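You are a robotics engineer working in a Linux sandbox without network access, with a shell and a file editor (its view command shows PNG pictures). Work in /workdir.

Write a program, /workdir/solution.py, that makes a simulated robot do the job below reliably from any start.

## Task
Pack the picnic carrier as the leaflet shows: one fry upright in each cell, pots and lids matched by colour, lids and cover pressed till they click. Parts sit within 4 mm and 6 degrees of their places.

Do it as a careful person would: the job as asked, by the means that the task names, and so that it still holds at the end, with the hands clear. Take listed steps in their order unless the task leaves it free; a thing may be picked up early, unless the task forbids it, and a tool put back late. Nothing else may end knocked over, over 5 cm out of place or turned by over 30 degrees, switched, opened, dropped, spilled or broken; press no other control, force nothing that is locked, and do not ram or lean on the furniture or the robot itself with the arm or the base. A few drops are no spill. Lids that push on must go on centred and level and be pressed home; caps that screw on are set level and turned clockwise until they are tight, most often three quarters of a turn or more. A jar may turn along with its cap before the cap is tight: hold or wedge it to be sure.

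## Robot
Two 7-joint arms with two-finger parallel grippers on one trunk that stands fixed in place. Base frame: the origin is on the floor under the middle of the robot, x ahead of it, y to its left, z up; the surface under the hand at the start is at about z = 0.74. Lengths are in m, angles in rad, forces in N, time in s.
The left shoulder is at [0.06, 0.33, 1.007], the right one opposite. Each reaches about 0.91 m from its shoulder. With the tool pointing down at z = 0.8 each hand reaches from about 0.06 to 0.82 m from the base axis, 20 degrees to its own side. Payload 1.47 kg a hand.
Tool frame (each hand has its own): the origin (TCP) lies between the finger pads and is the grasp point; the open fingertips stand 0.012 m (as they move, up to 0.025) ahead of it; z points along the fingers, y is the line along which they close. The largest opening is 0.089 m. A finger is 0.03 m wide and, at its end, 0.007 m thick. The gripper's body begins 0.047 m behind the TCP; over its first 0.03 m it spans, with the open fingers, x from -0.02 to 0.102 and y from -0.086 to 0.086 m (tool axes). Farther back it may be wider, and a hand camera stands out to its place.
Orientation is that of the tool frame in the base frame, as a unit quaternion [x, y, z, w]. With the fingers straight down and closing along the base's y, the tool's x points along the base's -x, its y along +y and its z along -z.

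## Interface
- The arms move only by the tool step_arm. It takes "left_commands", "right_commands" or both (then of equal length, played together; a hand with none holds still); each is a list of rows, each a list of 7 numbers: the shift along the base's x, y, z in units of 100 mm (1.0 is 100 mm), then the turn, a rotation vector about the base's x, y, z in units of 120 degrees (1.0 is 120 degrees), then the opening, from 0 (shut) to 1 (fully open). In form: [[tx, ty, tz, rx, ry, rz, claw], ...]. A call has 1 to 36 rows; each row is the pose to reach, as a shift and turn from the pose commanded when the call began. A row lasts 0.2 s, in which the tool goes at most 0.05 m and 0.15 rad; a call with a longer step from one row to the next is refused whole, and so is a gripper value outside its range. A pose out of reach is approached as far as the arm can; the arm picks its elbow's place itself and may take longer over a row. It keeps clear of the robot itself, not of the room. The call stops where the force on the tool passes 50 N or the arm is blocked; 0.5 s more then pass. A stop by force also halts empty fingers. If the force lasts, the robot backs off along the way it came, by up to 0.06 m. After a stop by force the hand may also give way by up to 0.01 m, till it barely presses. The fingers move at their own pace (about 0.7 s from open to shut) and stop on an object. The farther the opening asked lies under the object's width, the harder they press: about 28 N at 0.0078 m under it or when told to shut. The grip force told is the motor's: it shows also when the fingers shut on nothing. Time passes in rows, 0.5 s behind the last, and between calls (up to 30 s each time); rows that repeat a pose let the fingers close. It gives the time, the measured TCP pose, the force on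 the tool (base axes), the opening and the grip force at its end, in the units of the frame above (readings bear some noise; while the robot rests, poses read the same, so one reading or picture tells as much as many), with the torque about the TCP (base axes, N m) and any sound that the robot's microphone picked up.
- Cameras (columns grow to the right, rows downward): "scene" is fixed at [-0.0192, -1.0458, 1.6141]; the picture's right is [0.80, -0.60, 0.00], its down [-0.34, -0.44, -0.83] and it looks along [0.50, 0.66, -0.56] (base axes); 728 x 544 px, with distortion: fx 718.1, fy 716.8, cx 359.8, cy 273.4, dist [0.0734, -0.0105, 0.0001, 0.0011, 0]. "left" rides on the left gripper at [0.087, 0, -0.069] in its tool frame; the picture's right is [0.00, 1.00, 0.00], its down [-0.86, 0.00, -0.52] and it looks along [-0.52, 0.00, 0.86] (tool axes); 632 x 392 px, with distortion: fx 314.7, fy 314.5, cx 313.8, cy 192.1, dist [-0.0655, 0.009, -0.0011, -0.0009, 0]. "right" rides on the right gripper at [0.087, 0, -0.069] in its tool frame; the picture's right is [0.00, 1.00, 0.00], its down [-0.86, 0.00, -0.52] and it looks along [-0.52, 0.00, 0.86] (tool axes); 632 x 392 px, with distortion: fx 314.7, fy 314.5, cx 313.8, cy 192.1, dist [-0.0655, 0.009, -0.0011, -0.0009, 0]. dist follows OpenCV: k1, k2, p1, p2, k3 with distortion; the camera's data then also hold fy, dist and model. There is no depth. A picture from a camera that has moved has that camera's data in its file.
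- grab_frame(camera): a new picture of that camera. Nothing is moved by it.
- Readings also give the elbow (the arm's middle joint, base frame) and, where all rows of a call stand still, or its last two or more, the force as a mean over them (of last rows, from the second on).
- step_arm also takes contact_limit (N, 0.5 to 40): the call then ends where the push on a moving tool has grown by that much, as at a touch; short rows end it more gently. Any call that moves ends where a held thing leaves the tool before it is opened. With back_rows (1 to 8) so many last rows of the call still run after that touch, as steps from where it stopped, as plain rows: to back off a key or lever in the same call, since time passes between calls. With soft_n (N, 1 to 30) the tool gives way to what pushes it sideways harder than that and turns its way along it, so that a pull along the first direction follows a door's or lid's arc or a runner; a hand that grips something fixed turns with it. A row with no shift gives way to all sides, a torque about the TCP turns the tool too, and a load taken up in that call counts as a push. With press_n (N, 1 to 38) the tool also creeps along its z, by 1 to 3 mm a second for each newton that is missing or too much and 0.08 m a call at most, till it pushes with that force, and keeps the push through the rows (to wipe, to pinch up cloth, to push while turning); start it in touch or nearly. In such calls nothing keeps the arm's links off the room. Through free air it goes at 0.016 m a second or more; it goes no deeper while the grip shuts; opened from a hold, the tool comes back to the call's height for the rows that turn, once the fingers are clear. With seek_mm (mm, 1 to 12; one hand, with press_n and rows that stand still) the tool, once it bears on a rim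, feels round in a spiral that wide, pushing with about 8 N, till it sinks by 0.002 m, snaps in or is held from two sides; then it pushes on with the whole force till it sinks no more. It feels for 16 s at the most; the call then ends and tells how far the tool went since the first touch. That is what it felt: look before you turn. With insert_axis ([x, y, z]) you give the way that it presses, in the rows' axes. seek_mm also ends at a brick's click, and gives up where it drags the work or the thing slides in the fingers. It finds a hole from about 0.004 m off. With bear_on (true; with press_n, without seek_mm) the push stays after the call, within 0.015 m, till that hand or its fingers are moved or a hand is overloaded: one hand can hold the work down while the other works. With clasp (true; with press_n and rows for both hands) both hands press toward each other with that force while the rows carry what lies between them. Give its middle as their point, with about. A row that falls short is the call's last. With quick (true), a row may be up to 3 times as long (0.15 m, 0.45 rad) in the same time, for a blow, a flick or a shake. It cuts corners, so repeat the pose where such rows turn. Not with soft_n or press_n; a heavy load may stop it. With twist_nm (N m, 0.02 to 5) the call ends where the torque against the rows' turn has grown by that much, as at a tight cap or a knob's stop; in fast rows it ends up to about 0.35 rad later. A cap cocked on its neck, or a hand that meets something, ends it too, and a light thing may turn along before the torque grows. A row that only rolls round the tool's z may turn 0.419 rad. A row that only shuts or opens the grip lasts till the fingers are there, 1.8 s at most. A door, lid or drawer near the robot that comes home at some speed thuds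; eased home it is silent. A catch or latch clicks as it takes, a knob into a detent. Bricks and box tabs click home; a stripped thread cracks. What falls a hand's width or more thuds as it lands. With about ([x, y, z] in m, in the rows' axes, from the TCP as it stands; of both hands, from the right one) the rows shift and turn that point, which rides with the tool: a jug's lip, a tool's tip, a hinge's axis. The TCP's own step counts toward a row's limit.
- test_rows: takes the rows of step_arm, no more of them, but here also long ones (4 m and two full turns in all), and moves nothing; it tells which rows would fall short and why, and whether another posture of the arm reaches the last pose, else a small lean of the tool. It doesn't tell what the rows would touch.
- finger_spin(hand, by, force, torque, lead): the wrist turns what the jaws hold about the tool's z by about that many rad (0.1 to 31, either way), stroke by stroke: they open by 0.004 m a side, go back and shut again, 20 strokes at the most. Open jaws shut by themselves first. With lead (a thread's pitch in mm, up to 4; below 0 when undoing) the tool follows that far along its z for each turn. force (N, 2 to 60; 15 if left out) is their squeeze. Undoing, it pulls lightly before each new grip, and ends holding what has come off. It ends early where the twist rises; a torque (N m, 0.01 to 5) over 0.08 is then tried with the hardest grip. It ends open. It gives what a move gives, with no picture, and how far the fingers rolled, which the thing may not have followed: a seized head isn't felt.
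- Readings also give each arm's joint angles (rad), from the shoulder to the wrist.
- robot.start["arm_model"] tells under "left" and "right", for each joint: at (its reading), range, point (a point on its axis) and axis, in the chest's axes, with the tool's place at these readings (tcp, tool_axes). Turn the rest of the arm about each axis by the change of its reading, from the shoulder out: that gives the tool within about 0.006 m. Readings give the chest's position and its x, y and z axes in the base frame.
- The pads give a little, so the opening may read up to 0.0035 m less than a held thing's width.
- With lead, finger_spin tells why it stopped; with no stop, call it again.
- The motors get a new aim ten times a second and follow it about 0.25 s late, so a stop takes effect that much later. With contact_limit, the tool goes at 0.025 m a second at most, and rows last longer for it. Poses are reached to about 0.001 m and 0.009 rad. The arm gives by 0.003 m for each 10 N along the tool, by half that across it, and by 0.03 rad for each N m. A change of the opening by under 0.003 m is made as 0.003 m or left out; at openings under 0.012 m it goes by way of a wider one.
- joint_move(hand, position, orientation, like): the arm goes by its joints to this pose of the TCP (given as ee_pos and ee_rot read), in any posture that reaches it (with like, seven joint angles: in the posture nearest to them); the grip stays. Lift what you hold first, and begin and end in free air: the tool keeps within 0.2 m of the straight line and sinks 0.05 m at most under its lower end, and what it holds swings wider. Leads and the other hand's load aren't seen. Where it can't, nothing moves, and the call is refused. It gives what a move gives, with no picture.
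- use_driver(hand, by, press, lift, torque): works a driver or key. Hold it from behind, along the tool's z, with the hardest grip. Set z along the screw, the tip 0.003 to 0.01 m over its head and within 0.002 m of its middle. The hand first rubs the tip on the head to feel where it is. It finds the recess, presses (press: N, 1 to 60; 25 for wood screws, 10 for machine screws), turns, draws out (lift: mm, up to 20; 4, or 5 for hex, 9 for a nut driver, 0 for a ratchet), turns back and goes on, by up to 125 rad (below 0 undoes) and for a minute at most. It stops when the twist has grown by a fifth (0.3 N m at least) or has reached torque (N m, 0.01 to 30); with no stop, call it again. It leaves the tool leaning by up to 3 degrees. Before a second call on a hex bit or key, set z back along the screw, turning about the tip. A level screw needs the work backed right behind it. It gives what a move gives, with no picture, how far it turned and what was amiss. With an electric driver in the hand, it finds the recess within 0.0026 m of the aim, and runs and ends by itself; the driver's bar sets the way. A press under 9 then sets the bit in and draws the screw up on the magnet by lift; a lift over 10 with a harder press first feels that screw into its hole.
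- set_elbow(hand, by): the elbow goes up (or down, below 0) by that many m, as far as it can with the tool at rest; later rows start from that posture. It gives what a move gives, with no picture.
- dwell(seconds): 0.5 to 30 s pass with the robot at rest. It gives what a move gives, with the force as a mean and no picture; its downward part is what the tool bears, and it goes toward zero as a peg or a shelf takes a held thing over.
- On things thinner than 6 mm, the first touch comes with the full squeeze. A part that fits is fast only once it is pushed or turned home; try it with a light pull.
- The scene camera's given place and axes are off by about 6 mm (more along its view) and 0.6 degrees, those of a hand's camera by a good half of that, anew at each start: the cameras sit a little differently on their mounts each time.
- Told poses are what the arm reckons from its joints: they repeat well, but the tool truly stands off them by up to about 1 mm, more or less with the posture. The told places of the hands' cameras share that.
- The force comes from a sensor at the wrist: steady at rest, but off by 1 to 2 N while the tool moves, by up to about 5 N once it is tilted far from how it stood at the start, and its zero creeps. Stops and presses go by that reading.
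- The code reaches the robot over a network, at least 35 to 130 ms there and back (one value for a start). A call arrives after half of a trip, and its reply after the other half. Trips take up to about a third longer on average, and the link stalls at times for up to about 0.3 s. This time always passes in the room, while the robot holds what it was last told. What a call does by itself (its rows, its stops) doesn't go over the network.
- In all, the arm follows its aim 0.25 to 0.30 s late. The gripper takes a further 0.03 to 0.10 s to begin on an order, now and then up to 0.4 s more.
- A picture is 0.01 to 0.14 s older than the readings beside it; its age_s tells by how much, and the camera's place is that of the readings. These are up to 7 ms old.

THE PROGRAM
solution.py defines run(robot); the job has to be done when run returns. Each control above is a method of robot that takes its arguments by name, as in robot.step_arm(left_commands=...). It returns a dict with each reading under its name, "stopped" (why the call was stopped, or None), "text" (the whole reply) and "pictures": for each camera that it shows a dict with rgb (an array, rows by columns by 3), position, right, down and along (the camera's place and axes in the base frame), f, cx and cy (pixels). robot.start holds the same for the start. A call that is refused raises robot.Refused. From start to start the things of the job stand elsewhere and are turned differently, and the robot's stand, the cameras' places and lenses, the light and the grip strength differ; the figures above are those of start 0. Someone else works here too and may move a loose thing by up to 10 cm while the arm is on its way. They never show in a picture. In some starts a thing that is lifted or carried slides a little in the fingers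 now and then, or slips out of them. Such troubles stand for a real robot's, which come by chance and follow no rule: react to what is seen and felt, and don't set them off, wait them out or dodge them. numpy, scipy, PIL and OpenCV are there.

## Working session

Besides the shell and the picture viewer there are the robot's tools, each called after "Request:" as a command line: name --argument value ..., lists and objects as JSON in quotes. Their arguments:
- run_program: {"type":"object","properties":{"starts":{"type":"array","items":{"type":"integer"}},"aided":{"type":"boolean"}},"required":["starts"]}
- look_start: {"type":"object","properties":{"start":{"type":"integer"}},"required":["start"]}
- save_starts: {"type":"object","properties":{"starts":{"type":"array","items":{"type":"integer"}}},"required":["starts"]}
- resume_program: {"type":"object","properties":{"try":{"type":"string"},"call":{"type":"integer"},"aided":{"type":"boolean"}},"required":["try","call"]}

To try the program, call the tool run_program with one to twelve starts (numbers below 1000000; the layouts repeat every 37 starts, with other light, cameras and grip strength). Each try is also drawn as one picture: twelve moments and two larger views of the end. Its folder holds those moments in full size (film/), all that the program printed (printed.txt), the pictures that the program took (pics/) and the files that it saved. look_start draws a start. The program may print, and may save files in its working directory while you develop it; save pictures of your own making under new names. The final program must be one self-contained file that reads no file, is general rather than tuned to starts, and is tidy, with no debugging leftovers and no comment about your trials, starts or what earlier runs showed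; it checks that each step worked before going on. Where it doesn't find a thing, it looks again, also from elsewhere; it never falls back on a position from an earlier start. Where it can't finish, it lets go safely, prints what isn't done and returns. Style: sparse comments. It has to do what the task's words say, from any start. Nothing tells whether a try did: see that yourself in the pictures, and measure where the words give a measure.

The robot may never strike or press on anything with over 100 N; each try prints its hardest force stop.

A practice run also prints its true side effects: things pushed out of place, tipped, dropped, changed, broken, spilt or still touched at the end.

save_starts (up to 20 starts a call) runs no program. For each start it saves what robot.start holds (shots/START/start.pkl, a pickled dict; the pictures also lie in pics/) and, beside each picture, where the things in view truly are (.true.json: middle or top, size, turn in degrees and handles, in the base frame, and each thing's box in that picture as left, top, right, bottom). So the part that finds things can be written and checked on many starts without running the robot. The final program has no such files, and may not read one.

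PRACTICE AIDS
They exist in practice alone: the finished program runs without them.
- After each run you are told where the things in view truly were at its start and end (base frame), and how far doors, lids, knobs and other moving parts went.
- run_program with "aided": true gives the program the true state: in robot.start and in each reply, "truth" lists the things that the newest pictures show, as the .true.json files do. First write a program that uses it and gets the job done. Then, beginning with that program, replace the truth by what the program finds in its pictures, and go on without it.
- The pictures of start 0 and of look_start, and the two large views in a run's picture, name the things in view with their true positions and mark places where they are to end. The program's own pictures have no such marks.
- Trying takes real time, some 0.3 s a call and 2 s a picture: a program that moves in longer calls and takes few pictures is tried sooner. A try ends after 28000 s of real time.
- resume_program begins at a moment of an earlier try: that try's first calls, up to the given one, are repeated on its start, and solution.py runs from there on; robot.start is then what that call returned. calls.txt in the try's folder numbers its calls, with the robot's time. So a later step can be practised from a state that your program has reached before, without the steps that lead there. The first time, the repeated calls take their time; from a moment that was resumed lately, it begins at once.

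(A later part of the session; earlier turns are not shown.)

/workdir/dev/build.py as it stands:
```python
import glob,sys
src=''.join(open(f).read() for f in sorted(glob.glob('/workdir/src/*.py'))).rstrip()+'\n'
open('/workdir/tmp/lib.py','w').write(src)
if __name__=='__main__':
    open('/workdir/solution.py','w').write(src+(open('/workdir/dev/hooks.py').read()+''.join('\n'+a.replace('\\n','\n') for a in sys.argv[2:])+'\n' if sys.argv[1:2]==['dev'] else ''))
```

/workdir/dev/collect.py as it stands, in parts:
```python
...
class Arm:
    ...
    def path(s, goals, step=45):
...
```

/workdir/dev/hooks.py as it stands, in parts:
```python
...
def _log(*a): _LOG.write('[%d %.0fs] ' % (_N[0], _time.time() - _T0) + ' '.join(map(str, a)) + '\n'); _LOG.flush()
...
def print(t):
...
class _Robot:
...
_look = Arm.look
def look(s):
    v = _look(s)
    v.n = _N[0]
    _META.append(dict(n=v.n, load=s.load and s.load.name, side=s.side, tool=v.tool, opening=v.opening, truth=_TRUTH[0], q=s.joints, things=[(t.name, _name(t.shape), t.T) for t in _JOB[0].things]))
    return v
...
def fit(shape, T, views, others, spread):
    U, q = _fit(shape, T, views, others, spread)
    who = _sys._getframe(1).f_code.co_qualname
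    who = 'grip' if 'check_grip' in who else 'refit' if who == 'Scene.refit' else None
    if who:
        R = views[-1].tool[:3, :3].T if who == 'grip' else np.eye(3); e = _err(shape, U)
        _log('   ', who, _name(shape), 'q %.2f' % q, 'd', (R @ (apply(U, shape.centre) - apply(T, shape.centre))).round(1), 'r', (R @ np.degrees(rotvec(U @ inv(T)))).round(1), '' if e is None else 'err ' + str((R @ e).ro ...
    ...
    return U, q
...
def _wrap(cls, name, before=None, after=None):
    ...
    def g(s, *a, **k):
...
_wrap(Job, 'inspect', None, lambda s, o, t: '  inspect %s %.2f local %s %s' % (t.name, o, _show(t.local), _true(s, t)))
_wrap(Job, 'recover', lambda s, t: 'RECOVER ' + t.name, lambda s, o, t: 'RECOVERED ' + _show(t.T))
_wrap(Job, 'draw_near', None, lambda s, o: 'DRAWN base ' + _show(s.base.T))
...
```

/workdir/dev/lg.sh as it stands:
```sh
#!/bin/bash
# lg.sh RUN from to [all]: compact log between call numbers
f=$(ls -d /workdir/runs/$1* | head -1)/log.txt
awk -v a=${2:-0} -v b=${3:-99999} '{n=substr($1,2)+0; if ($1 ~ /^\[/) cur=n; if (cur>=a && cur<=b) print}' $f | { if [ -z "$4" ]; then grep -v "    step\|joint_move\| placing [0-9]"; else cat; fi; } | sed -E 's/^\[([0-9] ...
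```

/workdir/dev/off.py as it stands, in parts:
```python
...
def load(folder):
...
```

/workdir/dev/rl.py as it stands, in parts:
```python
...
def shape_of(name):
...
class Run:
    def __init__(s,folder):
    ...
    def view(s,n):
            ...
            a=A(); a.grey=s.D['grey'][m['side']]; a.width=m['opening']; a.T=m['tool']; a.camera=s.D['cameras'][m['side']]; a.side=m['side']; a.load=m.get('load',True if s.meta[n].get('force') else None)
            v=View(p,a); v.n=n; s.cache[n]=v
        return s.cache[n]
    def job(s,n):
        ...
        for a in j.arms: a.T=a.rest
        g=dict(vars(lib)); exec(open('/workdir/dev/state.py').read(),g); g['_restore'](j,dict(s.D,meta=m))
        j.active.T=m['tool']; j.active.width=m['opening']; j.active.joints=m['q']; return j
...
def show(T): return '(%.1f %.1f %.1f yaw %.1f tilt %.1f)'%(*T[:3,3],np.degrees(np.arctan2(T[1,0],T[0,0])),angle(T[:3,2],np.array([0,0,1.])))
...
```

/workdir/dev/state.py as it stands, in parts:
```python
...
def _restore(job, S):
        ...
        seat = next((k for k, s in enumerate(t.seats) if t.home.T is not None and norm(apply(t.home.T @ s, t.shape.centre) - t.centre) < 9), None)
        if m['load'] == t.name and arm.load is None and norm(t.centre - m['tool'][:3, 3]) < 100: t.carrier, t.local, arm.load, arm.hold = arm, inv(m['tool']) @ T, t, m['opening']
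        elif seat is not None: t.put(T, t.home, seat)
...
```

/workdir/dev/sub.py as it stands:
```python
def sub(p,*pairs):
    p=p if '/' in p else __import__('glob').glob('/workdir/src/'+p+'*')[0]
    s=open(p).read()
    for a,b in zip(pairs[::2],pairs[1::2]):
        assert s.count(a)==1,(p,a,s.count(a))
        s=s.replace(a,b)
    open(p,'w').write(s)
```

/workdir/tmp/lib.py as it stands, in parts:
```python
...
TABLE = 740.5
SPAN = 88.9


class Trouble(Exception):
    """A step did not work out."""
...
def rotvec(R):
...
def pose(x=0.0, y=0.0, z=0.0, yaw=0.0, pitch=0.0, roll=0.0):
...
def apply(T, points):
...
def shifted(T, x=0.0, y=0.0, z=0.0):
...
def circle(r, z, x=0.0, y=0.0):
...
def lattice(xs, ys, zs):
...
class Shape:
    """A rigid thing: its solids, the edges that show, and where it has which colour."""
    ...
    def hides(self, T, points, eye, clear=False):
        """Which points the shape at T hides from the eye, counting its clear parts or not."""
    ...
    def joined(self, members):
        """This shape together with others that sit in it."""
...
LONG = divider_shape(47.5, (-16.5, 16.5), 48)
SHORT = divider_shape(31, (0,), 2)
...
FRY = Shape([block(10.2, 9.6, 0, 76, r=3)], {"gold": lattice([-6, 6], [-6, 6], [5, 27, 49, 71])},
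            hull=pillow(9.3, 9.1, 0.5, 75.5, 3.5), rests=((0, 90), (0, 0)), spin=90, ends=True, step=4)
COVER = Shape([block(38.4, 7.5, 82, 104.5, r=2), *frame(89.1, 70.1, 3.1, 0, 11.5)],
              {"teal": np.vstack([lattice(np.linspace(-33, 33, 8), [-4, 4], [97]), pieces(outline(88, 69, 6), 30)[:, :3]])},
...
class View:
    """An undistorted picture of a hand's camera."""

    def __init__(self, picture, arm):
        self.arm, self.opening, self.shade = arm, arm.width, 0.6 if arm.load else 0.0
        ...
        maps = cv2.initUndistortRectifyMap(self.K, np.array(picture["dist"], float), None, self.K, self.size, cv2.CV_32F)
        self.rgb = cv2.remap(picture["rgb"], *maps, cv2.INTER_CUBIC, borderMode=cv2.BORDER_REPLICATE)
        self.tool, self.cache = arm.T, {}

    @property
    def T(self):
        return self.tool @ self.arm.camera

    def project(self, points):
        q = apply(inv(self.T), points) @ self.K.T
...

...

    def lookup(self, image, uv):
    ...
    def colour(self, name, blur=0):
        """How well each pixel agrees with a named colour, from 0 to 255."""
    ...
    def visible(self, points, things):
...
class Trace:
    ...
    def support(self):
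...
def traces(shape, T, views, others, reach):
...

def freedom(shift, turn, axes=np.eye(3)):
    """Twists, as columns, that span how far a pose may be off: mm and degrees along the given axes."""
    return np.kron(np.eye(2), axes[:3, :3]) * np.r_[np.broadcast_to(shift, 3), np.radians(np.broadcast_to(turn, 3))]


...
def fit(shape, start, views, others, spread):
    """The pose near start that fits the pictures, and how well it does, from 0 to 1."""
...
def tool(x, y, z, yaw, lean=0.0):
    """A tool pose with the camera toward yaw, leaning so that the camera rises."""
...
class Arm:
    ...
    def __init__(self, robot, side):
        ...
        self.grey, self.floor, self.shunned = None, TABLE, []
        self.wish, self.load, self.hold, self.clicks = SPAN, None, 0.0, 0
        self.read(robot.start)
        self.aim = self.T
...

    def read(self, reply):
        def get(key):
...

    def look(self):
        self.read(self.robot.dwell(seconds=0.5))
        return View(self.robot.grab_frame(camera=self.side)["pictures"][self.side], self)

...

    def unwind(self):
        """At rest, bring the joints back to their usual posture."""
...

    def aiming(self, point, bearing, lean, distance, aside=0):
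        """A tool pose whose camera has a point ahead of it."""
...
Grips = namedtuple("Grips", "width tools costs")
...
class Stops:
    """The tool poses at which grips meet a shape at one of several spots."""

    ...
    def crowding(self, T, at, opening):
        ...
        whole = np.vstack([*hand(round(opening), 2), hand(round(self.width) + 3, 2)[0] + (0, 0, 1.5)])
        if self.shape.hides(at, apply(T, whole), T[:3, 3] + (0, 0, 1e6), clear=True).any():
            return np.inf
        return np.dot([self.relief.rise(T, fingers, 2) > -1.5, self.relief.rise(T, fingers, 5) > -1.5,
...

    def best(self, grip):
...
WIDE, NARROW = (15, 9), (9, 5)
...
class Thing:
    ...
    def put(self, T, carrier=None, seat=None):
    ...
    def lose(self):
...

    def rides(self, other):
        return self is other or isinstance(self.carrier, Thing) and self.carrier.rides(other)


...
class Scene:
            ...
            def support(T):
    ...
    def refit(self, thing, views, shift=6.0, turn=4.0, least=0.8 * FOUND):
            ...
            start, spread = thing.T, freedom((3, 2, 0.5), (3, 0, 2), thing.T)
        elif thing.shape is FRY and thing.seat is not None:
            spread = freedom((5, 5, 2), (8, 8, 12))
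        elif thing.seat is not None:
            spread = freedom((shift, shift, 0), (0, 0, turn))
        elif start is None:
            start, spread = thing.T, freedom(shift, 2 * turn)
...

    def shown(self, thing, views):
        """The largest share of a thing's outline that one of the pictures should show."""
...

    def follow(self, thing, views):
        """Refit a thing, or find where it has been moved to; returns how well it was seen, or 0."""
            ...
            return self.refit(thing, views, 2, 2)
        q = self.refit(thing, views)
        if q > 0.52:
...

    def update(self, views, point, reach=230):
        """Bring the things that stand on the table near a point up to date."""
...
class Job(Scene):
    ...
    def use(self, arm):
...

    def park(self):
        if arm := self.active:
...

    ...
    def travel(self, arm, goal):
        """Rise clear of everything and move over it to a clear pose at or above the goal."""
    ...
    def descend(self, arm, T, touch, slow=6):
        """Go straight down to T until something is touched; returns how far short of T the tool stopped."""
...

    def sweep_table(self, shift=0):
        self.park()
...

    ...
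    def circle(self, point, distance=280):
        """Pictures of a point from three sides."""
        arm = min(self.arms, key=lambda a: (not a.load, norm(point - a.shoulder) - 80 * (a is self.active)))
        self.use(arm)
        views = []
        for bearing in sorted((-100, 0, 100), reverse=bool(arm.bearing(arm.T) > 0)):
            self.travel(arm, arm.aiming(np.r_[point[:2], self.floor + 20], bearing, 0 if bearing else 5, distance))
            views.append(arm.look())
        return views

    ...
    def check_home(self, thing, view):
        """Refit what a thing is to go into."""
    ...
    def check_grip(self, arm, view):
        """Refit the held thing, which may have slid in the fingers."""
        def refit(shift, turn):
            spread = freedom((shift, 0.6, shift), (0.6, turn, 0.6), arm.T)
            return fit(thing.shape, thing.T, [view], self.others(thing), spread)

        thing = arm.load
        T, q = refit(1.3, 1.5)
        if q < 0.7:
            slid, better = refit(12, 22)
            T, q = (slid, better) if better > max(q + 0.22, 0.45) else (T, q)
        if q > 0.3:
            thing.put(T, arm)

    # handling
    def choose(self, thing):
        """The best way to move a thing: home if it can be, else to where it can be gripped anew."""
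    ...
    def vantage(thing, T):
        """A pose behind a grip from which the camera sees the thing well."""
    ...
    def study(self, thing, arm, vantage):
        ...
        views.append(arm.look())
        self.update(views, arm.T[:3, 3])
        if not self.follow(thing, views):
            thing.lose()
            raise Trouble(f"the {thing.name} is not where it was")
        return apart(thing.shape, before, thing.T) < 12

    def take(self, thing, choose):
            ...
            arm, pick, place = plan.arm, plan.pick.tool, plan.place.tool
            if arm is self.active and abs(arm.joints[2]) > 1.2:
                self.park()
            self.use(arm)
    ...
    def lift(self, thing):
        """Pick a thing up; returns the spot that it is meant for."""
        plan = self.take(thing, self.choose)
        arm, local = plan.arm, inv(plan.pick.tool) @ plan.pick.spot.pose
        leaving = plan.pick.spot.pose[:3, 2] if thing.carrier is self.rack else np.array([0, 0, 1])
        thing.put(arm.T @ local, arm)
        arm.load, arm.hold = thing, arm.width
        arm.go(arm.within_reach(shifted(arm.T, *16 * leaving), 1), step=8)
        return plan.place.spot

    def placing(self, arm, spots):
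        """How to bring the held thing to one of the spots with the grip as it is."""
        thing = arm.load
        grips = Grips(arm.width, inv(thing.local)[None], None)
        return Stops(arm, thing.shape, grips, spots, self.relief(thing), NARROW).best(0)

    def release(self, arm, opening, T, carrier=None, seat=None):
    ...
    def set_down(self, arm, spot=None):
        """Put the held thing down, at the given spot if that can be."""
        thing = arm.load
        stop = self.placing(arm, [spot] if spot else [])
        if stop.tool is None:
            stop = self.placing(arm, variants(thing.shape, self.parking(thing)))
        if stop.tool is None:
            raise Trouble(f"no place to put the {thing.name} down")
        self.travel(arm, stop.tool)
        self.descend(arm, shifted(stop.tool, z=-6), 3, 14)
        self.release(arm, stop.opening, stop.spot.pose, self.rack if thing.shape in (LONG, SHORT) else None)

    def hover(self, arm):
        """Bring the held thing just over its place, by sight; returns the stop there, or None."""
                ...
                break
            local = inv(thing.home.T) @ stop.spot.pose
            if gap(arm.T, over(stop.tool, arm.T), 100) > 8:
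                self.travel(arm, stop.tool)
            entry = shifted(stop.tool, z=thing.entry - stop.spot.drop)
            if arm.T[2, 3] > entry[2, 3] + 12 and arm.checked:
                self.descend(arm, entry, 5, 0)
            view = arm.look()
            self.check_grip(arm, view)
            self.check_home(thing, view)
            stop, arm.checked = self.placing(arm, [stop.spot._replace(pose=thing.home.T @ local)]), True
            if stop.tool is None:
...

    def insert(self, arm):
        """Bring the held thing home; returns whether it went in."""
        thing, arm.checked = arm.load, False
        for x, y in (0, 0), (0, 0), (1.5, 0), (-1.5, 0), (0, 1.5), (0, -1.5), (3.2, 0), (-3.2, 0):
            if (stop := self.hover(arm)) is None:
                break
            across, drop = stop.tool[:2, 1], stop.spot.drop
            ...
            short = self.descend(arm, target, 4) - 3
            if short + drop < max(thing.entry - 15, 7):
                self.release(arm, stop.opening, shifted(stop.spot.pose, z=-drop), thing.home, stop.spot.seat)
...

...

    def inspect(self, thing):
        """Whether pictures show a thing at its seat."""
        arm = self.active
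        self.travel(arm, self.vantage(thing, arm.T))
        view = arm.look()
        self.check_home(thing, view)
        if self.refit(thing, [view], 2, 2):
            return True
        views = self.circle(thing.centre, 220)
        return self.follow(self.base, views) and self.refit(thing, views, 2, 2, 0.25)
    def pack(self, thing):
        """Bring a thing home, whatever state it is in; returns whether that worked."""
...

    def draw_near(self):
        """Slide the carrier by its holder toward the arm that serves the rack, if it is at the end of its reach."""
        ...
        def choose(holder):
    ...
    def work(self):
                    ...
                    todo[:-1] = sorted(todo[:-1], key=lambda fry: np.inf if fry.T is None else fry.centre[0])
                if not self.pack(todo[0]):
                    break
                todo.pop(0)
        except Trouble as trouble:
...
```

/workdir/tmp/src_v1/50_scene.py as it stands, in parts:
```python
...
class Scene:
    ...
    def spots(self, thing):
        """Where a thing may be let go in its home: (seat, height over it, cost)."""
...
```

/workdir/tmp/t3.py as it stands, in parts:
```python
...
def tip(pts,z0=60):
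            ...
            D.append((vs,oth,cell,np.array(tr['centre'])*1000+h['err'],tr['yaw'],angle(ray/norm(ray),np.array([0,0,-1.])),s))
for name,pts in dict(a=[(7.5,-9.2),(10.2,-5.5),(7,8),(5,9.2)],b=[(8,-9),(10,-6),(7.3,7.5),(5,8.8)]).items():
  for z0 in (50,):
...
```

View /workdir/tmp/o.png

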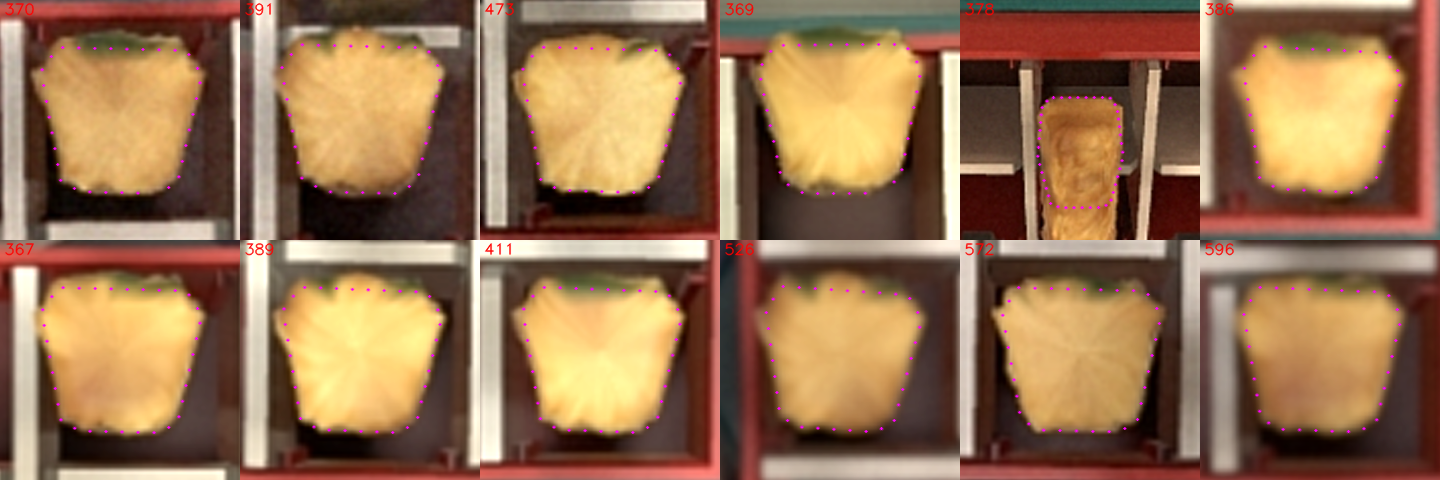

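```bash
cd /workdir && python - <<'E'
s=open('tmp/t3.py').read()
s=s[:s.index('for name,pts')]+'''
from scipy.ndimage import uniform_filter1d
S=tip([(7.8,-9.3),(10.1,-5.7),(7.2,7.8),(5,9.1)],50); out=[]
for vs,oth,cell,c,yaw,ang,s in D:
    if ang>10 and s!=13: continue
    r=[fit(S,cell@pose(yaw=a),vs,oth,freedom((6,6,0),(0,0,12))) for a in (0,90,180,270)]; T,q=max(r,key=lambda x:x[1])
    sup=traces(S,T,vs,oth,0)[0].support()
    ring=apply(T,circle(15.5,75)); g=vs[0].lookup(vs[0].colour('gold',1),vs[0].project(ring))/255
    out.append([q*100,100*uniform_filter1d(sup,len(sup)//5,mode='wrap').min(),g.mean()*100])
print(np.array(out).T)
'''
open('tmp/t3b.py','w').write(s)
E
python tmp/t3b.py
cat > tmp/t4.py <<'E'
import sys; sys.path.insert(0,'/workdir/dev')
from rl import *
def about(spread,lever):
    s=spread.copy(); s[:3]+=np.cross(spread[3:].T,lever).T; return s
rows=[]
for s in (0,3,5,8,13,18,26,34):
    R=Run('016_start%d'%s); last=-99; L=open(R.folder+'/log.txt').read()
    for f in R.fits:
        if f['shape']=='FRY' and f['who']=='grip':
            first=f['n']-last>14; last=f['n']
            if not first or f['err0'] is None: continue
            v=R.view(f['views'][0]); oth=[(shape_of(n),t) for n,t in f['others']]; T0=f['T']; c=apply(T0,FRY.centre); true=c-f['err0']
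            y=v.tool[:3,1]; x=np.cross(y,(0,0,1)); x*=np.sign(x@v.tool[:3,0]); Ax=np.eye(4); Ax[:3,:3]=np.c_[x,y,np.cross(x,y)]
            grip=apply(v.tool,(0,0,20)); lever=np.array([0,0,c[2]-grip[2]])
            T,q=fit(FRY,T0,[v],oth,about(freedom((0.5,0.5,4),(4,0,0),Ax),lever))
            e=apply(T,FRY.centre)-true; e0=f['err0']
            print(s,f['n'],'lever %.0f lean %.0f'%(lever[2],np.degrees(np.arcsin(v.tool[2,0]))),'before',np.array([e0@x,e0@y,e0[2]]),'after',np.array([e@x,e@y,e[2]]),'q %.2f'%q,'tilt %.1f'%(np.degrees(rotvec(T@inv(T0)))@x),'true tilt',min((t for t in R.meta[f['views'][0]]['truth'] if 'zucch' in t['name']),key=lambda t:norm(np.array(t['centre'])*1000-c))['tilt'])
            rows.append([e0@x,e0@y,e0[2],e@x,e@y,e[2]])
print(np.mean(rows,0),np.std(rows,0))
E
python tmp/t4.py
```

```text
[[66.4 68.5 73.4 71.  50.1 71.8 73.  70.8 71.7 71.  77.5 78.2]
 [20.9 49.5 27.2 27.1 16.3 12.9 36.2 33.2 11.7 37.  51.  60.7]
 [ 0.  10.6  0.   0.  33.8  0.   0.   2.   0.8  0.   0.   2.3]]
0 361 lever -27 lean -30 before [-2.1  2.   3.4] after [-2.1  0.8 -1.1] q 0.56 tilt 2.5 true tilt 2
0 380 lever -28 lean -45 before [-2.2  2.3  3.3] after [-2.2  1.1 -1.4] q 0.55 tilt 2.3 true tilt 3
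0 405 lever -25 lean -30 before [-1.1  0.7  2.2] after [-1.1  0.9  2.3] q 0.50 tilt -0.3 true tilt 1
0 429 lever -25 lean -30 before [-1.3 -0.1 -0.2] after [-1.3 -0.8 -0.3] q 0.58 tilt 1.5 true tilt 2
3 364 lever -25 lean 60 before [ 1.2 -0.2 -1.6] after [ 1.2 -0.3 -0.8] q 0.50 tilt 0.2 true tilt 179
3 382 lever -13 lean 60 before [ 0.4  0.2 -0.8] after [ 0.4  0.5 -0.8] q 0.48 tilt -0.9 true tilt 180
3 404 lever -26 lean -45 before [-0.6 -0.5  0.8] after [-0.6 -0.5 -1.4] q 0.57 tilt -0.0 true tilt 0
3 423 lever -26 lean -45 before [-1.2 -0.4  0.3] after [-1.2  0.1 -1.2] q 0.61 tilt -1.0 true tilt 1
3 449 lever -27 lean -30 before [-1.   0.6  1. ] after [-1.  -0.4  1.1] q 0.58 tilt 1.9 true tilt 1
3 471 lever -26 lean -45 before [-1.9  1.6  1.3] after [-1.9  0.6 -0.3] q 0.61 tilt 2.0 true tilt 2
5 367 lever -27 lean -30 before [1.  1.7 2.2] after [1.  0.9 2. ] q 0.65 tilt 1.6 true tilt 2
5 403 lever -29 lean -45 before [2.2 0.8 0.3] after [2.2 0.7 0.2] q 0.64 tilt 0.1 true tilt 1
5 427 lever -25 lean -30 before [0.9 1.6 1.6] after [0.9 0.5 1.6] q 0.62 tilt 2.3 true tilt 3
5 464 lever -27 lean 60 before [-1.9  1.5  1.2] after [-1.7  2.3  4.2] q 0.66 tilt -1.7 true tilt 179
5 486 lever -32 lean -45 before [2.3 2.4 2.4] after [2.3 1.2 0.2] q 0.65 tilt 2.1 true tilt 4
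8 363 lever -12 lean 60 before [ 0.  -0.2 -0.7] after [ 0.  -0.2 -1.6] q 0.51 tilt 0.2 true tilt 179
8 382 lever -25 lean -30 before [0.5 0.8 2.2] after [ 0.5 -0.1  1.6] q 0.61 tilt 1.8 true tilt 2
8 401 lever -25 lean -30 before [-0.   0.1  1. ] after [-0.  -0.7  1. ] q 0.57 tilt 1.7 true tilt 1
8 426 lever -27 lean -45 before [ 0.3  0.1 -0.3] after [ 0.3 -0.5 -0.8] q 0.62 tilt 1.3 true tilt 1
8 452 lever -31 lean -30 before [0.8 0.3 0.7] after [ 0.8 -0.2  1.1] q 0.63 tilt 0.8 true tilt 1
8 474 lever -32 lean -45 before [-0.6  0.4  0.9] after [-0.6 -0.3 -0.2] q 0.63 tilt 1.2 true tilt 1
13 361 lever -25 lean -30 before [-0.   0.2  1.5] after [-0.  -0.6  0.9] q 0.57 tilt 1.6 true tilt 2
13 407 lever -28 lean -45 before [-0.6 -0.5 -0.3] after [-0.6  0.1  0.1] q 0.61 tilt -1.2 true tilt 1
13 468 lever -28 lean -45 before [ 0.8  0.3 -0.5] after [ 0.8  0.3 -0.5] q 0.64 tilt -0.1 true tilt 0
13 529 lever -28 lean -45 before [-0.1  0.4  0.4] after [-0.1  0.5 -1. ] q 0.62 tilt -0.3 true tilt 1
13 590 lever -28 lean -45 before [-0.7 -1.   0. ] after [-0.7 -0.5  0.1] q 0.64 tilt -1.0 true tilt 1
13 651 lever -28 lean -45 before [-0.5 -0.9 -0.2] after [-0.5 -0.4 -1.1] q 0.64 tilt -1.0 true tilt 2
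13 713 lever -29 lean -45 before [ 1.1 -0.9  0.6] after [ 1.1 -0.2 -1.1] q 0.65 tilt -1.4 true tilt 1
13 774 lever -28 lean -45 before [ 0.1 -0.7  0.2] after [ 0.1 -0.5 -0.4] q 0.65 tilt -0.4 true tilt 0
13 834 lever -29 lean -45 before [-0.2 -0.8 -0.2] after [-0.1 -0.2 -0.9] q 0.65 tilt -1.2 true tilt 1
18 360 lever -12 lean -60 before [-1.1  0.4  1. ] after [-1.1  0.1  0.1] q 0.61 tilt 1.4 true tilt 1
18 380 lever -16 lean 60 before [ 0.9 -0.4 -1.1] after [ 0.9 -0.1 -0.3] q 0.51 tilt -1.6 true tilt 180
18 400 lever -14 lean -60 before [-0.2 -1.1  1.7] after [-0.1 -0.5  0.9] q 0.62 tilt -2.5 true tilt 2
18 422 lever -32 lean -45 before [0.3 0.8 0.5] after [0.3 0.  0.1] q 0.59 tilt 1.3 true tilt 1
18 444 lever -32 lean -45 before [0.1 0.6 1.3] after [ 0.1 -0.3 -0. ] q 0.66 tilt 1.4 true tilt 1
18 466 lever -28 lean -30 before [ 1.   0.3 -0. ] after [1.  0.3 0.6] q 0.57 tilt 0.0 true tilt 0
26 360 lever -30 lean 60 before [-1.   0.8  2.2] after [-1.1  0.8  2.1] q 0.50 tilt 0.1 true tilt 179
26 380 lever -30 lean 60 before [-1.1  0.8 -0.4] after [-1.1  1.2  1.8] q 0.40 tilt -0.8 true tilt 178
26 402 lever -25 lean 60 before [-1.5  0.1 -1.1] after [-1.5  0.1  0.1] q 0.51 tilt -0.0 true tilt 179
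26 426 lever -32 lean -45 before [2.  1.6 2. ] after [2.  0.5 0.3] q 0.62 tilt 1.9 true tilt 2
26 450 lever -31 lean -30 before [1.4 1.3 0.4] after [1.4 0.5 1.7] q 0.62 tilt 1.2 true tilt 1
26 476 lever -28 lean -30 before [1.6 1.1 1. ] after [ 1.6 -0.   1.8] q 0.58 tilt 2.2 true tilt 1
34 520 lever -30 lean 60 before [-0.1  3.2  2.4] after [-0.   1.8  2.8] q 0.48 tilt 2.7 true tilt 178
34 563 lever -30 lean 60 before [-0.6 -0.6  1.4] after [-0.6  0.1  0.8] q 0.46 tilt -1.3 true tilt 1
34 587 lever -25 lean 60 before [-0.5  1.7  2. ] after [-0.4  0.4  2.3] q 0.52 tilt 2.9 true tilt 178
34 612 lever -27 lean -45 before [ 0.  -2.1  0.8] after [ 0.1 -1.3  0. ] q 0.66 tilt -1.5 true tilt 2
34 635 lever -27 lean -45 before [-0.9 -0.1  0.1] after [-0.9 -1.   0.1] q 0.63 tilt 1.9 true tilt 2
34 657 lever -27 lean -30 before [-1.1 -0.6  0.4] after [-1.  -0.9  0.1] q 0.67 tilt 0.5 true tilt 0
[-0.1  0.4  0.8 -0.1  0.1  0.4] [1.1 1.  1.1 1.1 0.7 1.2]
```

```bash
cd /workdir && for s in 34 5; do grep -n "left the fingers" runs/016_start$s/log.txt | while read l; do n=$(echo $l | sed -E 's/^[0-9]+:\[([0-9]+).*/\1/'); echo "== $s $n"; W=175 dev/lg.sh 016_start$s $((n-3)) $n all | grep -v "refit\|descend" | tail -6;  W=175 dev/lg.sh 016_start$s $((n+1)) $((n+22)) | grep "search\|RECOV\|plan\|TROUB" | head -8; done; done; grep -h TROUBLE runs/016_start{13,26,34,5}/log.txt | grep -v "no place\|not to be"
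```

```text
== 34 179
177 step l 2 [503.9 -162.4 766.4] F [0.2, 0.4, 0.2] w 0.0509 q [0.6 1 0.4 1.3 -0.4 1 0] 
177 took w 50.9 q [0.6 1 0.4 1.3 -0.4 1 0]
178 step l 5 [504.3 -162 782.4] F [0.1, 0.2, -0.2] w 0.0509 q [0.6 0.9 0.4 1.3 -0.4 1 0] 
178 placing 0.6 lean 0 bear -11 slack 130 seat 0 drop 3
179 step l 20 [558.3 -23.3 809.2] F [0.3, 0.2, 0.0] w 0.0 q [0.3 0.7 0.4 1.6 -0.3 0.9 0] stopped in row 9 (left hand): the held thing left the tool; the commanded pose is now 
179 TROUBLE the purple lid left the fingers
180 RECOVER purple lid
189 search purplelid 3 3 q 0.84 (540.6 -69.6 751.8 yaw 0.9 tilt 180.0)
189 RECOVERED (540.6 -69.6 751.8 yaw 0.9 tilt 180.0)
189 plan left cost 10.6 w 50 pick[4.1 lean 60 bear 41 slack 219 open 65] place[1.0 lean -30 bear 83 slack 92 open 59 seat None drop 0.0] PARK (524.1 -55.9 765.7 yaw 180.0 tilt
193 plan left cost 9.8 w 50 pick[4.0 lean 60 bear 41 slack 218 open 65] place[1.4 lean -30 bear -93 slack 116 open 59 seat None drop 0.0] PARK (515.9 -64.1 765.7 yaw -0.0 tilt
== 34 443
441 step l 2 [663.3 265.8 808.9] F [0.5, 0.3, -0.3] w 0.0029 q [0 0.6 0.2 1.6 -0.1 0.9 -1.1] 
441 took w 2.9 q [0 0.6 0.2 1.6 -0.1 0.9 -1.1]
442 step l 4 [663.2 265.7 825.4] F [0.4, 0.4, -0.4] w 0.0029 q [-0.1 0.6 0.2 1.6 -0.1 0.9 -1.1] 
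442 placing 0.3 lean -0 bear -79 slack 160 seat 1 drop 14
443 step l 4 [662.9 265.8 832.4] F [0.6, 0.5, -0.4] w 0.0 q [-0.1 0.6 0.2 1.6 -0.1 0.9 -1.1] stopped in row 4 (left hand): the held thing left the tool; the commanded pose is 
443 TROUBLE the short divider left the fingers
444 RECOVER short divider
453 search SHORT 3 1 q 0.11 (515.0 95.9 741.9 yaw -106.1 tilt 90.0)
453 search SHORT 3 1 q 0.30 (722.5 148.0 754.0 yaw 91.4 tilt 90.3)
453 search SHORT 3 1 q 0.24 (722.9 212.3 771.5 yaw 91.4 tilt 105.9)
453 search SHORT 3 1 q 0.28 (574.9 115.2 798.1 yaw -151.8 tilt 97.6)
453 RECOVERED (661.8 268.7 746.7 yaw -75.0 tilt 0.4)
453 plan left cost 2.2 w 3 pick[0.1 lean 0 bear 111 slack 117 open 18] place[0.3 lean -0 bear 100 slack 129 open 13 seat 0 drop 14]
460 plan left cost 2.2 w 3 pick[0.1 lean 1 bear 110 slack 115 open 18] place[0.3 lean -0 bear 101 slack 161 open 13 seat 1 drop 14]
== 5 245
243 step r 2 [487.4 172.7 800.6] F [0.3, -0.1, -0.1] w 0.0056 q [0.6 0.9 0.3 1.3 -0.3 1 -0.5] 
243 took w 5.6 q [0.6 0.9 0.3 1.3 -0.3 1 -0.5]
244 step r 5 [487.9 172.4 816.5] F [0.4, 0.1, -0.7] w 0.0053 q [0.6 0.8 0.3 1.3 -0.3 1.1 -0.5] 
244 placing 0.1 lean -0 bear -13 slack 189 seat 0 drop 0
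245 step r 16 [496.4 96.4 863.5] F [0.0, 0.0, -0.2] w 0.0 q [0.5 0.6 0.3 1.6 -0.2 1 -0.2] stopped in row 6 (right hand): the held thing left the tool; the commanded pose is no
245 TROUBLE the holder left the fingers
246 RECOVER holder
257 search HOLDER 3 4 q 0.92 (473.1 144.6 741.0 yaw 70.0 tilt 0.0)
257 RECOVERED (473.1 144.6 741.0 yaw 70.0 tilt 0.0)
257 plan left cost 1.6 w 5 pick[0.0 lean -0 bear 94 slack 238 open 20] place[0.1 lean 0 bear 58 slack 127 open 14 seat 0 drop 0]
261 plan left cost 1.6 w 5 pick[0.0 lean 0 bear 94 slack 238 open 20] place[0.1 lean 0 bear 58 slack 127 open 14 seat 0 drop 0]
[94 152s] TROUBLE the grip on the purple pot missed
[183 285s] TROUBLE the grip on the yellow lid missed
[71 106s] TROUBLE something is in the way of the white pot
[179 257s] TROUBLE the purple lid left the fingers
[268 414s] TROUBLE the purple lid is not where it was
[443 714s] TROUBLE the short divider left the fingers
[245 340s] TROUBLE the holder left the fingers
```

```bash
cd /workdir && cp -r src tmp/src_016 && python - <<'E'
import sys; sys.path.insert(0,'dev')
from sub import sub
sub('10','''COVER = Shape(''','''FRY_END = Shape(FRY.solids, {"gold": lattice([-4, 4], [-4, 4], [75])}, spin=30,
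                hull=np.vstack([lattice([-x, x], [y], [50, 74.5])
                                for x, y in ((7.8, -9.3), (10.1, -5.7), (7.2, 7.8), (5, 9.1))]))
COVER = Shape(''')
sub('20','''    def __init__(self, picture, arm):''','''    def __init__(self, picture, arm, haze=0.0):''',
'''borderMode=cv2.BORDER_REPLICATE)
        self.tool, self.cache''','''borderMode=cv2.BORDER_REPLICATE)
        if haze:
            self.rgb = np.clip((self.rgb - haze * arm.grey) / (1 - haze), 0, 255).astype(np.uint8)
        self.tool, self.cache''',
'''def freedom(shift, turn, axes=np.eye(3)):
    """Twists, as columns, that span how far a pose may be off: mm and degrees along the given axes."""
    return np.kron(np.eye(2), axes[:3, :3]) * np.r_[np.broadcast_to(shift, 3), np.radians(np.broadcast_to(turn, 3))]
''','''def freedom(shift, turn, axes=np.eye(3), lever=(0, 0, 0)):
    """Twists, as columns, that span how far a pose may be off: mm and degrees along axes, at the end of a lever."""
    twists = np.kron(np.eye(2), axes[:3, :3]) * np.r_[np.broadcast_to(shift, 3), np.radians(np.broadcast_to(turn, 3))]
    twists[:3] += np.cross(twists[3:].T, lever).T
    return twists
''')
sub('30','''    def look(self):''','''    def look(self, haze=0.0):''','''["pictures"][self.side], self)''','''["pictures"][self.side], self, haze)''',
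'''        self.wish, self.load, self.hold, self.clicks = SPAN, None, 0.0, 0
''','''        self.wish, self.hold, self.clicks = SPAN, 0.0, 0
        self.load = self.grasp = self.origin = None
''',
'''    def unwind(self):''','''    @property
    def twisted(self):
        return max(abs(self.joints[2]), abs(self.joints[4])) > 1.2

    def unwind(self):''')
sub('40','''        if self.shape.hides(at, apply(T, whole), T[:3, 3] + (0, 0, 1e6), clear=True).any():
''','''        above = T[:3, 3] + 1e6 * (at[:3, 2] if at[2, 2] > 0.9 else UP)
        if self.shape and self.shape.hides(at, apply(T, whole), above, clear=True).any():
''','''    """The tool poses at which grips meet a shape at one of several spots."""''','''    """The tool poses at which grips meet a thing at one of several spots; they keep clear of its shape, if given."""''')
sub('10','''SPAN = 88.9
''','''SPAN = 88.9
UP = np.array([0.0, 0.0, 1.0])
''')
sub('50','''    def rides(self, other):''','''    def astray(self):
        """Whether a fry stands too far from the middle of its cell, or too much turned."""
        off = inv(self.seats[self.seat]) @ self.local
        return norm(off[:2, 3]) > 2.5 or abs((np.degrees(np.arctan2(off[1, 0], off[0, 0])) + 45) % 90 - 45) > 3.8

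    def rides(self, other):''',
'''        elif thing.shape is FRY and thing.seat is not None:
            spread = freedom((5, 5, 2), (8, 8, 12))
''','',
'''    def shown(self, thing, views):''','''    def stands(self, fry, view):
        """Refit a fry to a picture from above its cell; returns whether it stands in it."""
        cell, others, eye = fry.home.T @ fry.seats[fry.seat], self.others(fry), view.T[:3, 3]
        T, q = max((fit(FRY_END, cell @ twin, [view], others, freedom((6, 6, 0), (0, 0, 14))) for twin in FRY_END.twins),
                   key=lambda found: found[1])
        beside = eye + (apply(T, circle(15.5, 75)) - eye) * 1.14
        spill = view.lookup(view.colour("gold", 1), view.project(beside)) * view.visible(beside, others)
        fry.put(T, fry.home, fry.seat)
        return q > 0.5 and spill.mean() < 0.22 * 255

    def shown(self, thing, views):''',
'''        if thing.seat is not None:
            return self.refit(thing, views, 2, 2)
        q = self.refit''','''        q = self.refit''')
sub('60','''    def sweep_table(self, shift=0):''','''    def look(self, arm):
        """A picture, without the haze of the clear cover once that lies between the camera and the base."""
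        return arm.look(0.35 * (self.cover.carrier is not None))

    def sweep_table(self, shift=0):''',
'''0 if bearing else 5, distance))
            views.append(arm.look())''','''0 if bearing else 5, distance))
            views.append(self.look(arm))''',
'''        """Refit the held thing, which may have slid in the fingers."""
        def refit(shift, turn):
            spread = freedom((shift, 0.6, shift), (0.6, turn, 0.6), arm.T)
            return fit(thing.shape, thing.T, [view], self.others(thing), spread)

        thing = arm.load
        T, q = refit(1.3, 1.5)
        if q < 0.7:
            slid, better = refit(12, 22)
            T, q = (slid, better) if better > max(q + 0.22, 0.45) else (T, q)
        if q > 0.3:
            thing.put(T, arm)
''','''        """Refit the held thing, which may have slid in the fingers; returns whether it is seen there."""
        def refit(*spread):
            return fit(thing.shape, start, [view], self.others(thing), freedom(*spread))

        thing, start = arm.load, arm.T @ arm.grasp
        if thing.shape is FRY:
            T, q = refit((0.5, 0.5, 4), (4, 0, 0), start, apply(start, FRY.centre) - apply(arm.T, (0, 0, 20)))
        else:
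            T, q = refit((1.3, 0.6, 1.3), (0.6, 1.5, 0.6), arm.T)
            slid, better = refit((12, 0.6, 12), (0.6, 22, 0.6), arm.T) if q < 0.7 else (T, q)
            if better > max(q + 0.22, 0.45):
                T, q, arm.grasp = slid, better, inv(arm.T) @ slid
        thing.put(T if q > 0.3 else start, arm)
        return q > 0.3 or thing.shape is not FRY
''',
'''        self.update(views, arm.T[:3, 3])
        if not self.follow(thing, views):
            thing.lose()''','''        self.update(views, arm.T[:3, 3])
        if thing.seat is not None:
            self.check_home(thing, views[-1])
        elif not self.follow(thing, views):
            thing.lose()''',
'''            if arm is self.active and abs(arm.joints[2]) > 1.2:
''','''            if arm is self.active and arm.twisted and seen is None:
''',
'''        arm, local = plan.arm, inv(plan.pick.tool) @ plan.pick.spot.pose
        leaving = plan.pick.spot.pose[:3, 2] if thing.carrier is self.rack else np.array([0, 0, 1])
        thing.put(arm.T @ local, arm)
        arm.load, arm.hold = thing, arm.width
''','''        arm, leaving = plan.arm, plan.pick.spot.pose[:3, 2] if thing.carrier is self.rack else UP
        arm.load, arm.hold, arm.origin = thing, arm.width, plan.pick
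        arm.grasp = inv(plan.pick.tool) @ plan.pick.spot.pose
        thing.put(arm.T @ arm.grasp, arm)
''',
'''        """How to bring the held thing to one of the spots with the grip as it is."""
        thing = arm.load
        grips = Grips(arm.width, inv(thing.local)[None], None)
        return Stops(arm, thing.shape, grips, spots, self.relief(thing), NARROW).best(0)
''','''        """How to bring the held thing to one of the spots, or just over it, with the grip as it is."""
        grips, relief = Grips(arm.width, inv(arm.load.local)[None], None), self.relief(arm.load)
        for z in 0, 2, 4, 7:
            raised = [spot._replace(pose=shifted(spot.pose, z=z), drop=spot.drop + z) for spot in spots]
            if (stop := Stops(arm, None, grips, raised, relief, NARROW).best(0)).tool is not None:
                break
        return stop
''',
'''        """Put the held thing down, at the given spot if that can be."""''','''        """Put the held thing down: at the given spot, else at a free one, else where it came from."""''',
'''        if stop.tool is None:
            raise Trouble(f"no place to put the {thing.name} down")
        self.travel(arm, stop.tool)
        self.descend(arm, shifted(stop.tool, z=-6), 3, 14)
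        self.release(arm, stop.opening, stop.spot.pose, self.rack if thing.shape in (LONG, SHORT) else None)
''','''        stop = arm.origin if stop.tool is None else stop
        self.travel(arm, stop.tool)
        self.descend(arm, shifted(stop.tool, z=-6), 3, 14)
        T = shifted(stop.spot.pose, z=-stop.spot.drop)
        self.release(arm, stop.opening, T, self.rack if thing.shape in (LONG, SHORT) else None)
''',
'''    def hover(self, arm):''','''    def hover(self, arm, checked):''',
'''            local = inv(thing.home.T) @ stop.spot.pose
''','''            spots = [(spot, inv(thing.home.T) @ spot.pose) for spot in spots if same(spot, stop.spot)]
''' if 0 else '''            local = inv(thing.home.T) @ stop.spot.pose
''',
'''and arm.checked:''','''and checked:''',
'''            view = arm.look()
            self.check_grip(arm, view)
            self.check_home(thing, view)
            stop, arm.checked = ''','''            view = self.look(arm)
            if not self.check_grip(arm, view):
                break
            self.check_home(thing, view)
            stop, checked = ''',
'''        thing, arm.checked = arm.load, False
        for x, y in (0, 0), (0, 0), (1.5, 0), (-1.5, 0), (0, 1.5), (0, -1.5), (3.2, 0), (-3.2, 0):
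            if (stop := self.hover(arm)) is None:
''','''        thing = arm.load
        tries = (0, 0), (0, 0), (1.5, 0), (-1.5, 0), (0, 1.5), (0, -1.5), (3.2, 0), (-3.2, 0)
        for k, (x, y) in enumerate(tries[:1 if thing.shape is FRY else None]):
            if (stop := self.hover(arm, k > 0)) is None:
''',
'''if short + drop < max(thing.entry - 15, 7):''','''if short + drop < np.clip(thing.entry - 15, 7, 30) or short < 2:''',
'''        arm = self.active
        self.travel(arm, self.vantage(thing, arm.T))
        view = arm.look()
        self.check_home(thing, view)
        if self.refit''','''        arm = self.active
        if thing.shape is FRY:
            return any(self.stands(thing, self.peer(thing, arm, bearing)) for bearing in (0, 60))
        self.travel(arm, self.vantage(thing, arm.T))
        view = self.look(arm)
        self.check_home(thing, view)
        if self.refit''',
'''    def inspect(self, thing):''','''    def peer(self, fry, arm, bearing):
        """A picture from straight above a fry's cell."""
        for _ in range(3):
            top = apply(fry.home.T @ fry.seats[fry.seat], (0, 0, 76))
            self.travel(arm, arm.aiming(top, bearing, 31, 150))
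            view = arm.look()
            self.check_home(fry, view)
            if norm(apply(fry.home.T @ fry.seats[fry.seat], (0, 0, 76)) - top) < 10:
                break
        return view

    def inspect(self, thing):''',
'''    def draw_near(self):''','''    def straighten(self, fry):
        """Set a fry anew while it stands off the middle of its cell; returns whether it is still packed."""
        for _ in range(3):
            if not fry.astray():
                break
            try:
                self.lift(fry)
            except Trouble as trouble:
                print(trouble)
            if not self.pack(fry):
                return False
        return True

    def draw_near(self):''',
'''                if not self.pack(todo[0]):
                    break
''','''                if todo[0] is self.cover and not all(self.pack(fry) and self.straighten(fry) for fry in self.fries):
                    break
                if not self.pack(todo[0]) or todo[0].shape is FRY and not self.straighten(todo[0]):
                    break
''')
sub('dev/hooks.py','''def look(s):
    v = _look(s)''','''def look(s, haze=0.0):
    v = _look(s, haze)''','''n=v.n, load''','''n=v.n, haze=haze, load''',
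'''_wrap(Job, 'recover',''','''_wrap(Job, 'straighten', None, lambda s, o, t: 'STRAIGHT %s astray %s' % (o, o and t.astray()))
_wrap(Job, 'recover',''',
'''    who = 'grip' if''','''    if 'stands' in who: _log('    placing end q %.2f' % q) if q > 0.55 else None
    who = 'grip' if''')
sub('dev/rl.py','v=View(p,a)','v=View(p,a,m.get("haze",0.0))')
sub('dev/state.py',"t.carrier, t.local, arm.load, arm.hold = arm, inv(m['tool']) @ T, t, m['opening']","t.carrier, t.local, arm.load, arm.hold = arm, inv(m['tool']) @ T, t, m['opening']; arm.grasp = t.local")
E
cat > tmp/t1.py <<'E'
import sys; sys.path.insert(0,'/workdir/dev')
from rl import *
for s in (8,34,18,26,3):
    R=Run('016_start%d'%s); n0=min(n for n,m in R.meta.items() if m['load']=='cover')
    F=[f for f in R.fits if f['shape'] in('COVER','BASE') and f['who']!='search' and f['n']>=n0 and len(f['views'])==1]
    for f in F[:1]+F[-2:]*(s in (26,3)):
        shape=shape_of(f['shape']); shape=shape.joined([(shape_of(n),t) for n,t in f['members']]) if f['members'] else shape; oth=[(shape_of(n),t) for n,t in f['others']]; out=[]
        for veil in (0,0.2,0.28,0.35):
            R.cache.clear(); R.meta[f['views'][0]]['haze']=veil
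            T,q=fit(shape,f['T'],[R.view(f['views'][0])],oth,f['spread']); out.append('%.2f %s'%(q,apply(T,shape.centre)-apply(f['U'],shape.centre)))
        print(s,f['n'],f['shape'],f['who'],*out)
R=Run('016_start7'); j=R.job(272); p=j.choose(j.long); print(p.arm.side,p.cost,show(p.pick.tool),show(p.pick.spot.pose),p.pick.opening,show(p.place.tool))
E
python tmp/t1.py
```

```text
8 498 COVER grip 0.61 [0. 0. 0.] 0.71 [ 0. -0.  0.] 0.72 [ 0. -0.  0.] 0.73 [ 0. -0.  0.]
34 680 COVER grip 0.71 [ 0. -0.  0.] 0.76 [-0.  -0.1  0. ] 0.78 [-0.  0.  0.] 0.77 [-0. -0.  0.]
18 492 COVER grip 0.56 [-0.  0.  0.] 0.69 [ 0.1 -0.  -0. ] 0.71 [ 0. -0. -0.] 0.72 [ 0. -0.  0.]
26 501 COVER grip 0.68 [-0.  0.  0.] 0.74 [0. 0. 0.] 0.72 [ 0. -0. -0.] 0.72 [ 0.2 -0.  -0.2]
26 514 BASE refit 0.45 [ 0.  0. -0.] 0.65 [ 0. -0. -0.] 0.68 [ 0. -0. -0.] 0.70 [ 0. -0. -0.]
26 514 COVER refit 0.70 [0. 0. 0.] 0.75 [-0.  0.  0.] 0.77 [-0.1  0.   0. ] 0.78 [-0.1  0.   0. ]
3 493 COVER grip 0.61 [-0.  0. -0.] 0.59 [-0.1  1.3 -0.1] 0.73 [0. 0. 0.] 0.67 [-0.   0.9 -0.1]
3 505 BASE refit 0.50 [-0. -0.  0.] 0.62 [0. 0. 0.] 0.65 [0. 0. 0.] 0.68 [0. 0. 0.]
3 505 COVER refit 0.61 [0. 0. 0.] 0.69 [0. 0. 0.] 0.71 [0. 0. 0.] 0.72 [0. 0. 0.]
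left 24.03445286869729 (821.0 99.7 804.5 yaw -99.9 tilt 160.0) (840.6 93.3 748.6 yaw 80.1 tilt 20.0) 17.8 (619.8 -28.5 809.8 yaw -84.3 tilt 180.0)
```

```bash
cd /workdir && python - <<'E'
import sys; sys.path.insert(0,'dev')
from sub import sub
sub('60','''    def park(self):''','''    def handy(self, point):
        """Put the arm to use that is best placed to look at a point."""
        arm = min(self.arms, key=lambda a: (not a.load, norm(point - a.shoulder) - 80 * (a is self.active)))
        self.use(arm)
        return arm

    def park(self):''',
'''        arm = min(self.arms, key=lambda a: (not a.load, norm(point - a.shoulder) - 80 * (a is self.active)))
        self.use(arm)
        views = []''','''        arm, views = self.handy(point), []''',
'''        arm = self.active
        if thing.shape is FRY:''','''        arm = self.active or self.handy(thing.centre)
        if thing.shape is FRY:''')
E
python dev/build.py dev && python -m pyflakes tmp/lib.py 2>/dev/null | head; python -c "import ast;ast.parse(open('solution.py').read())"
```

```text
(no output)
```

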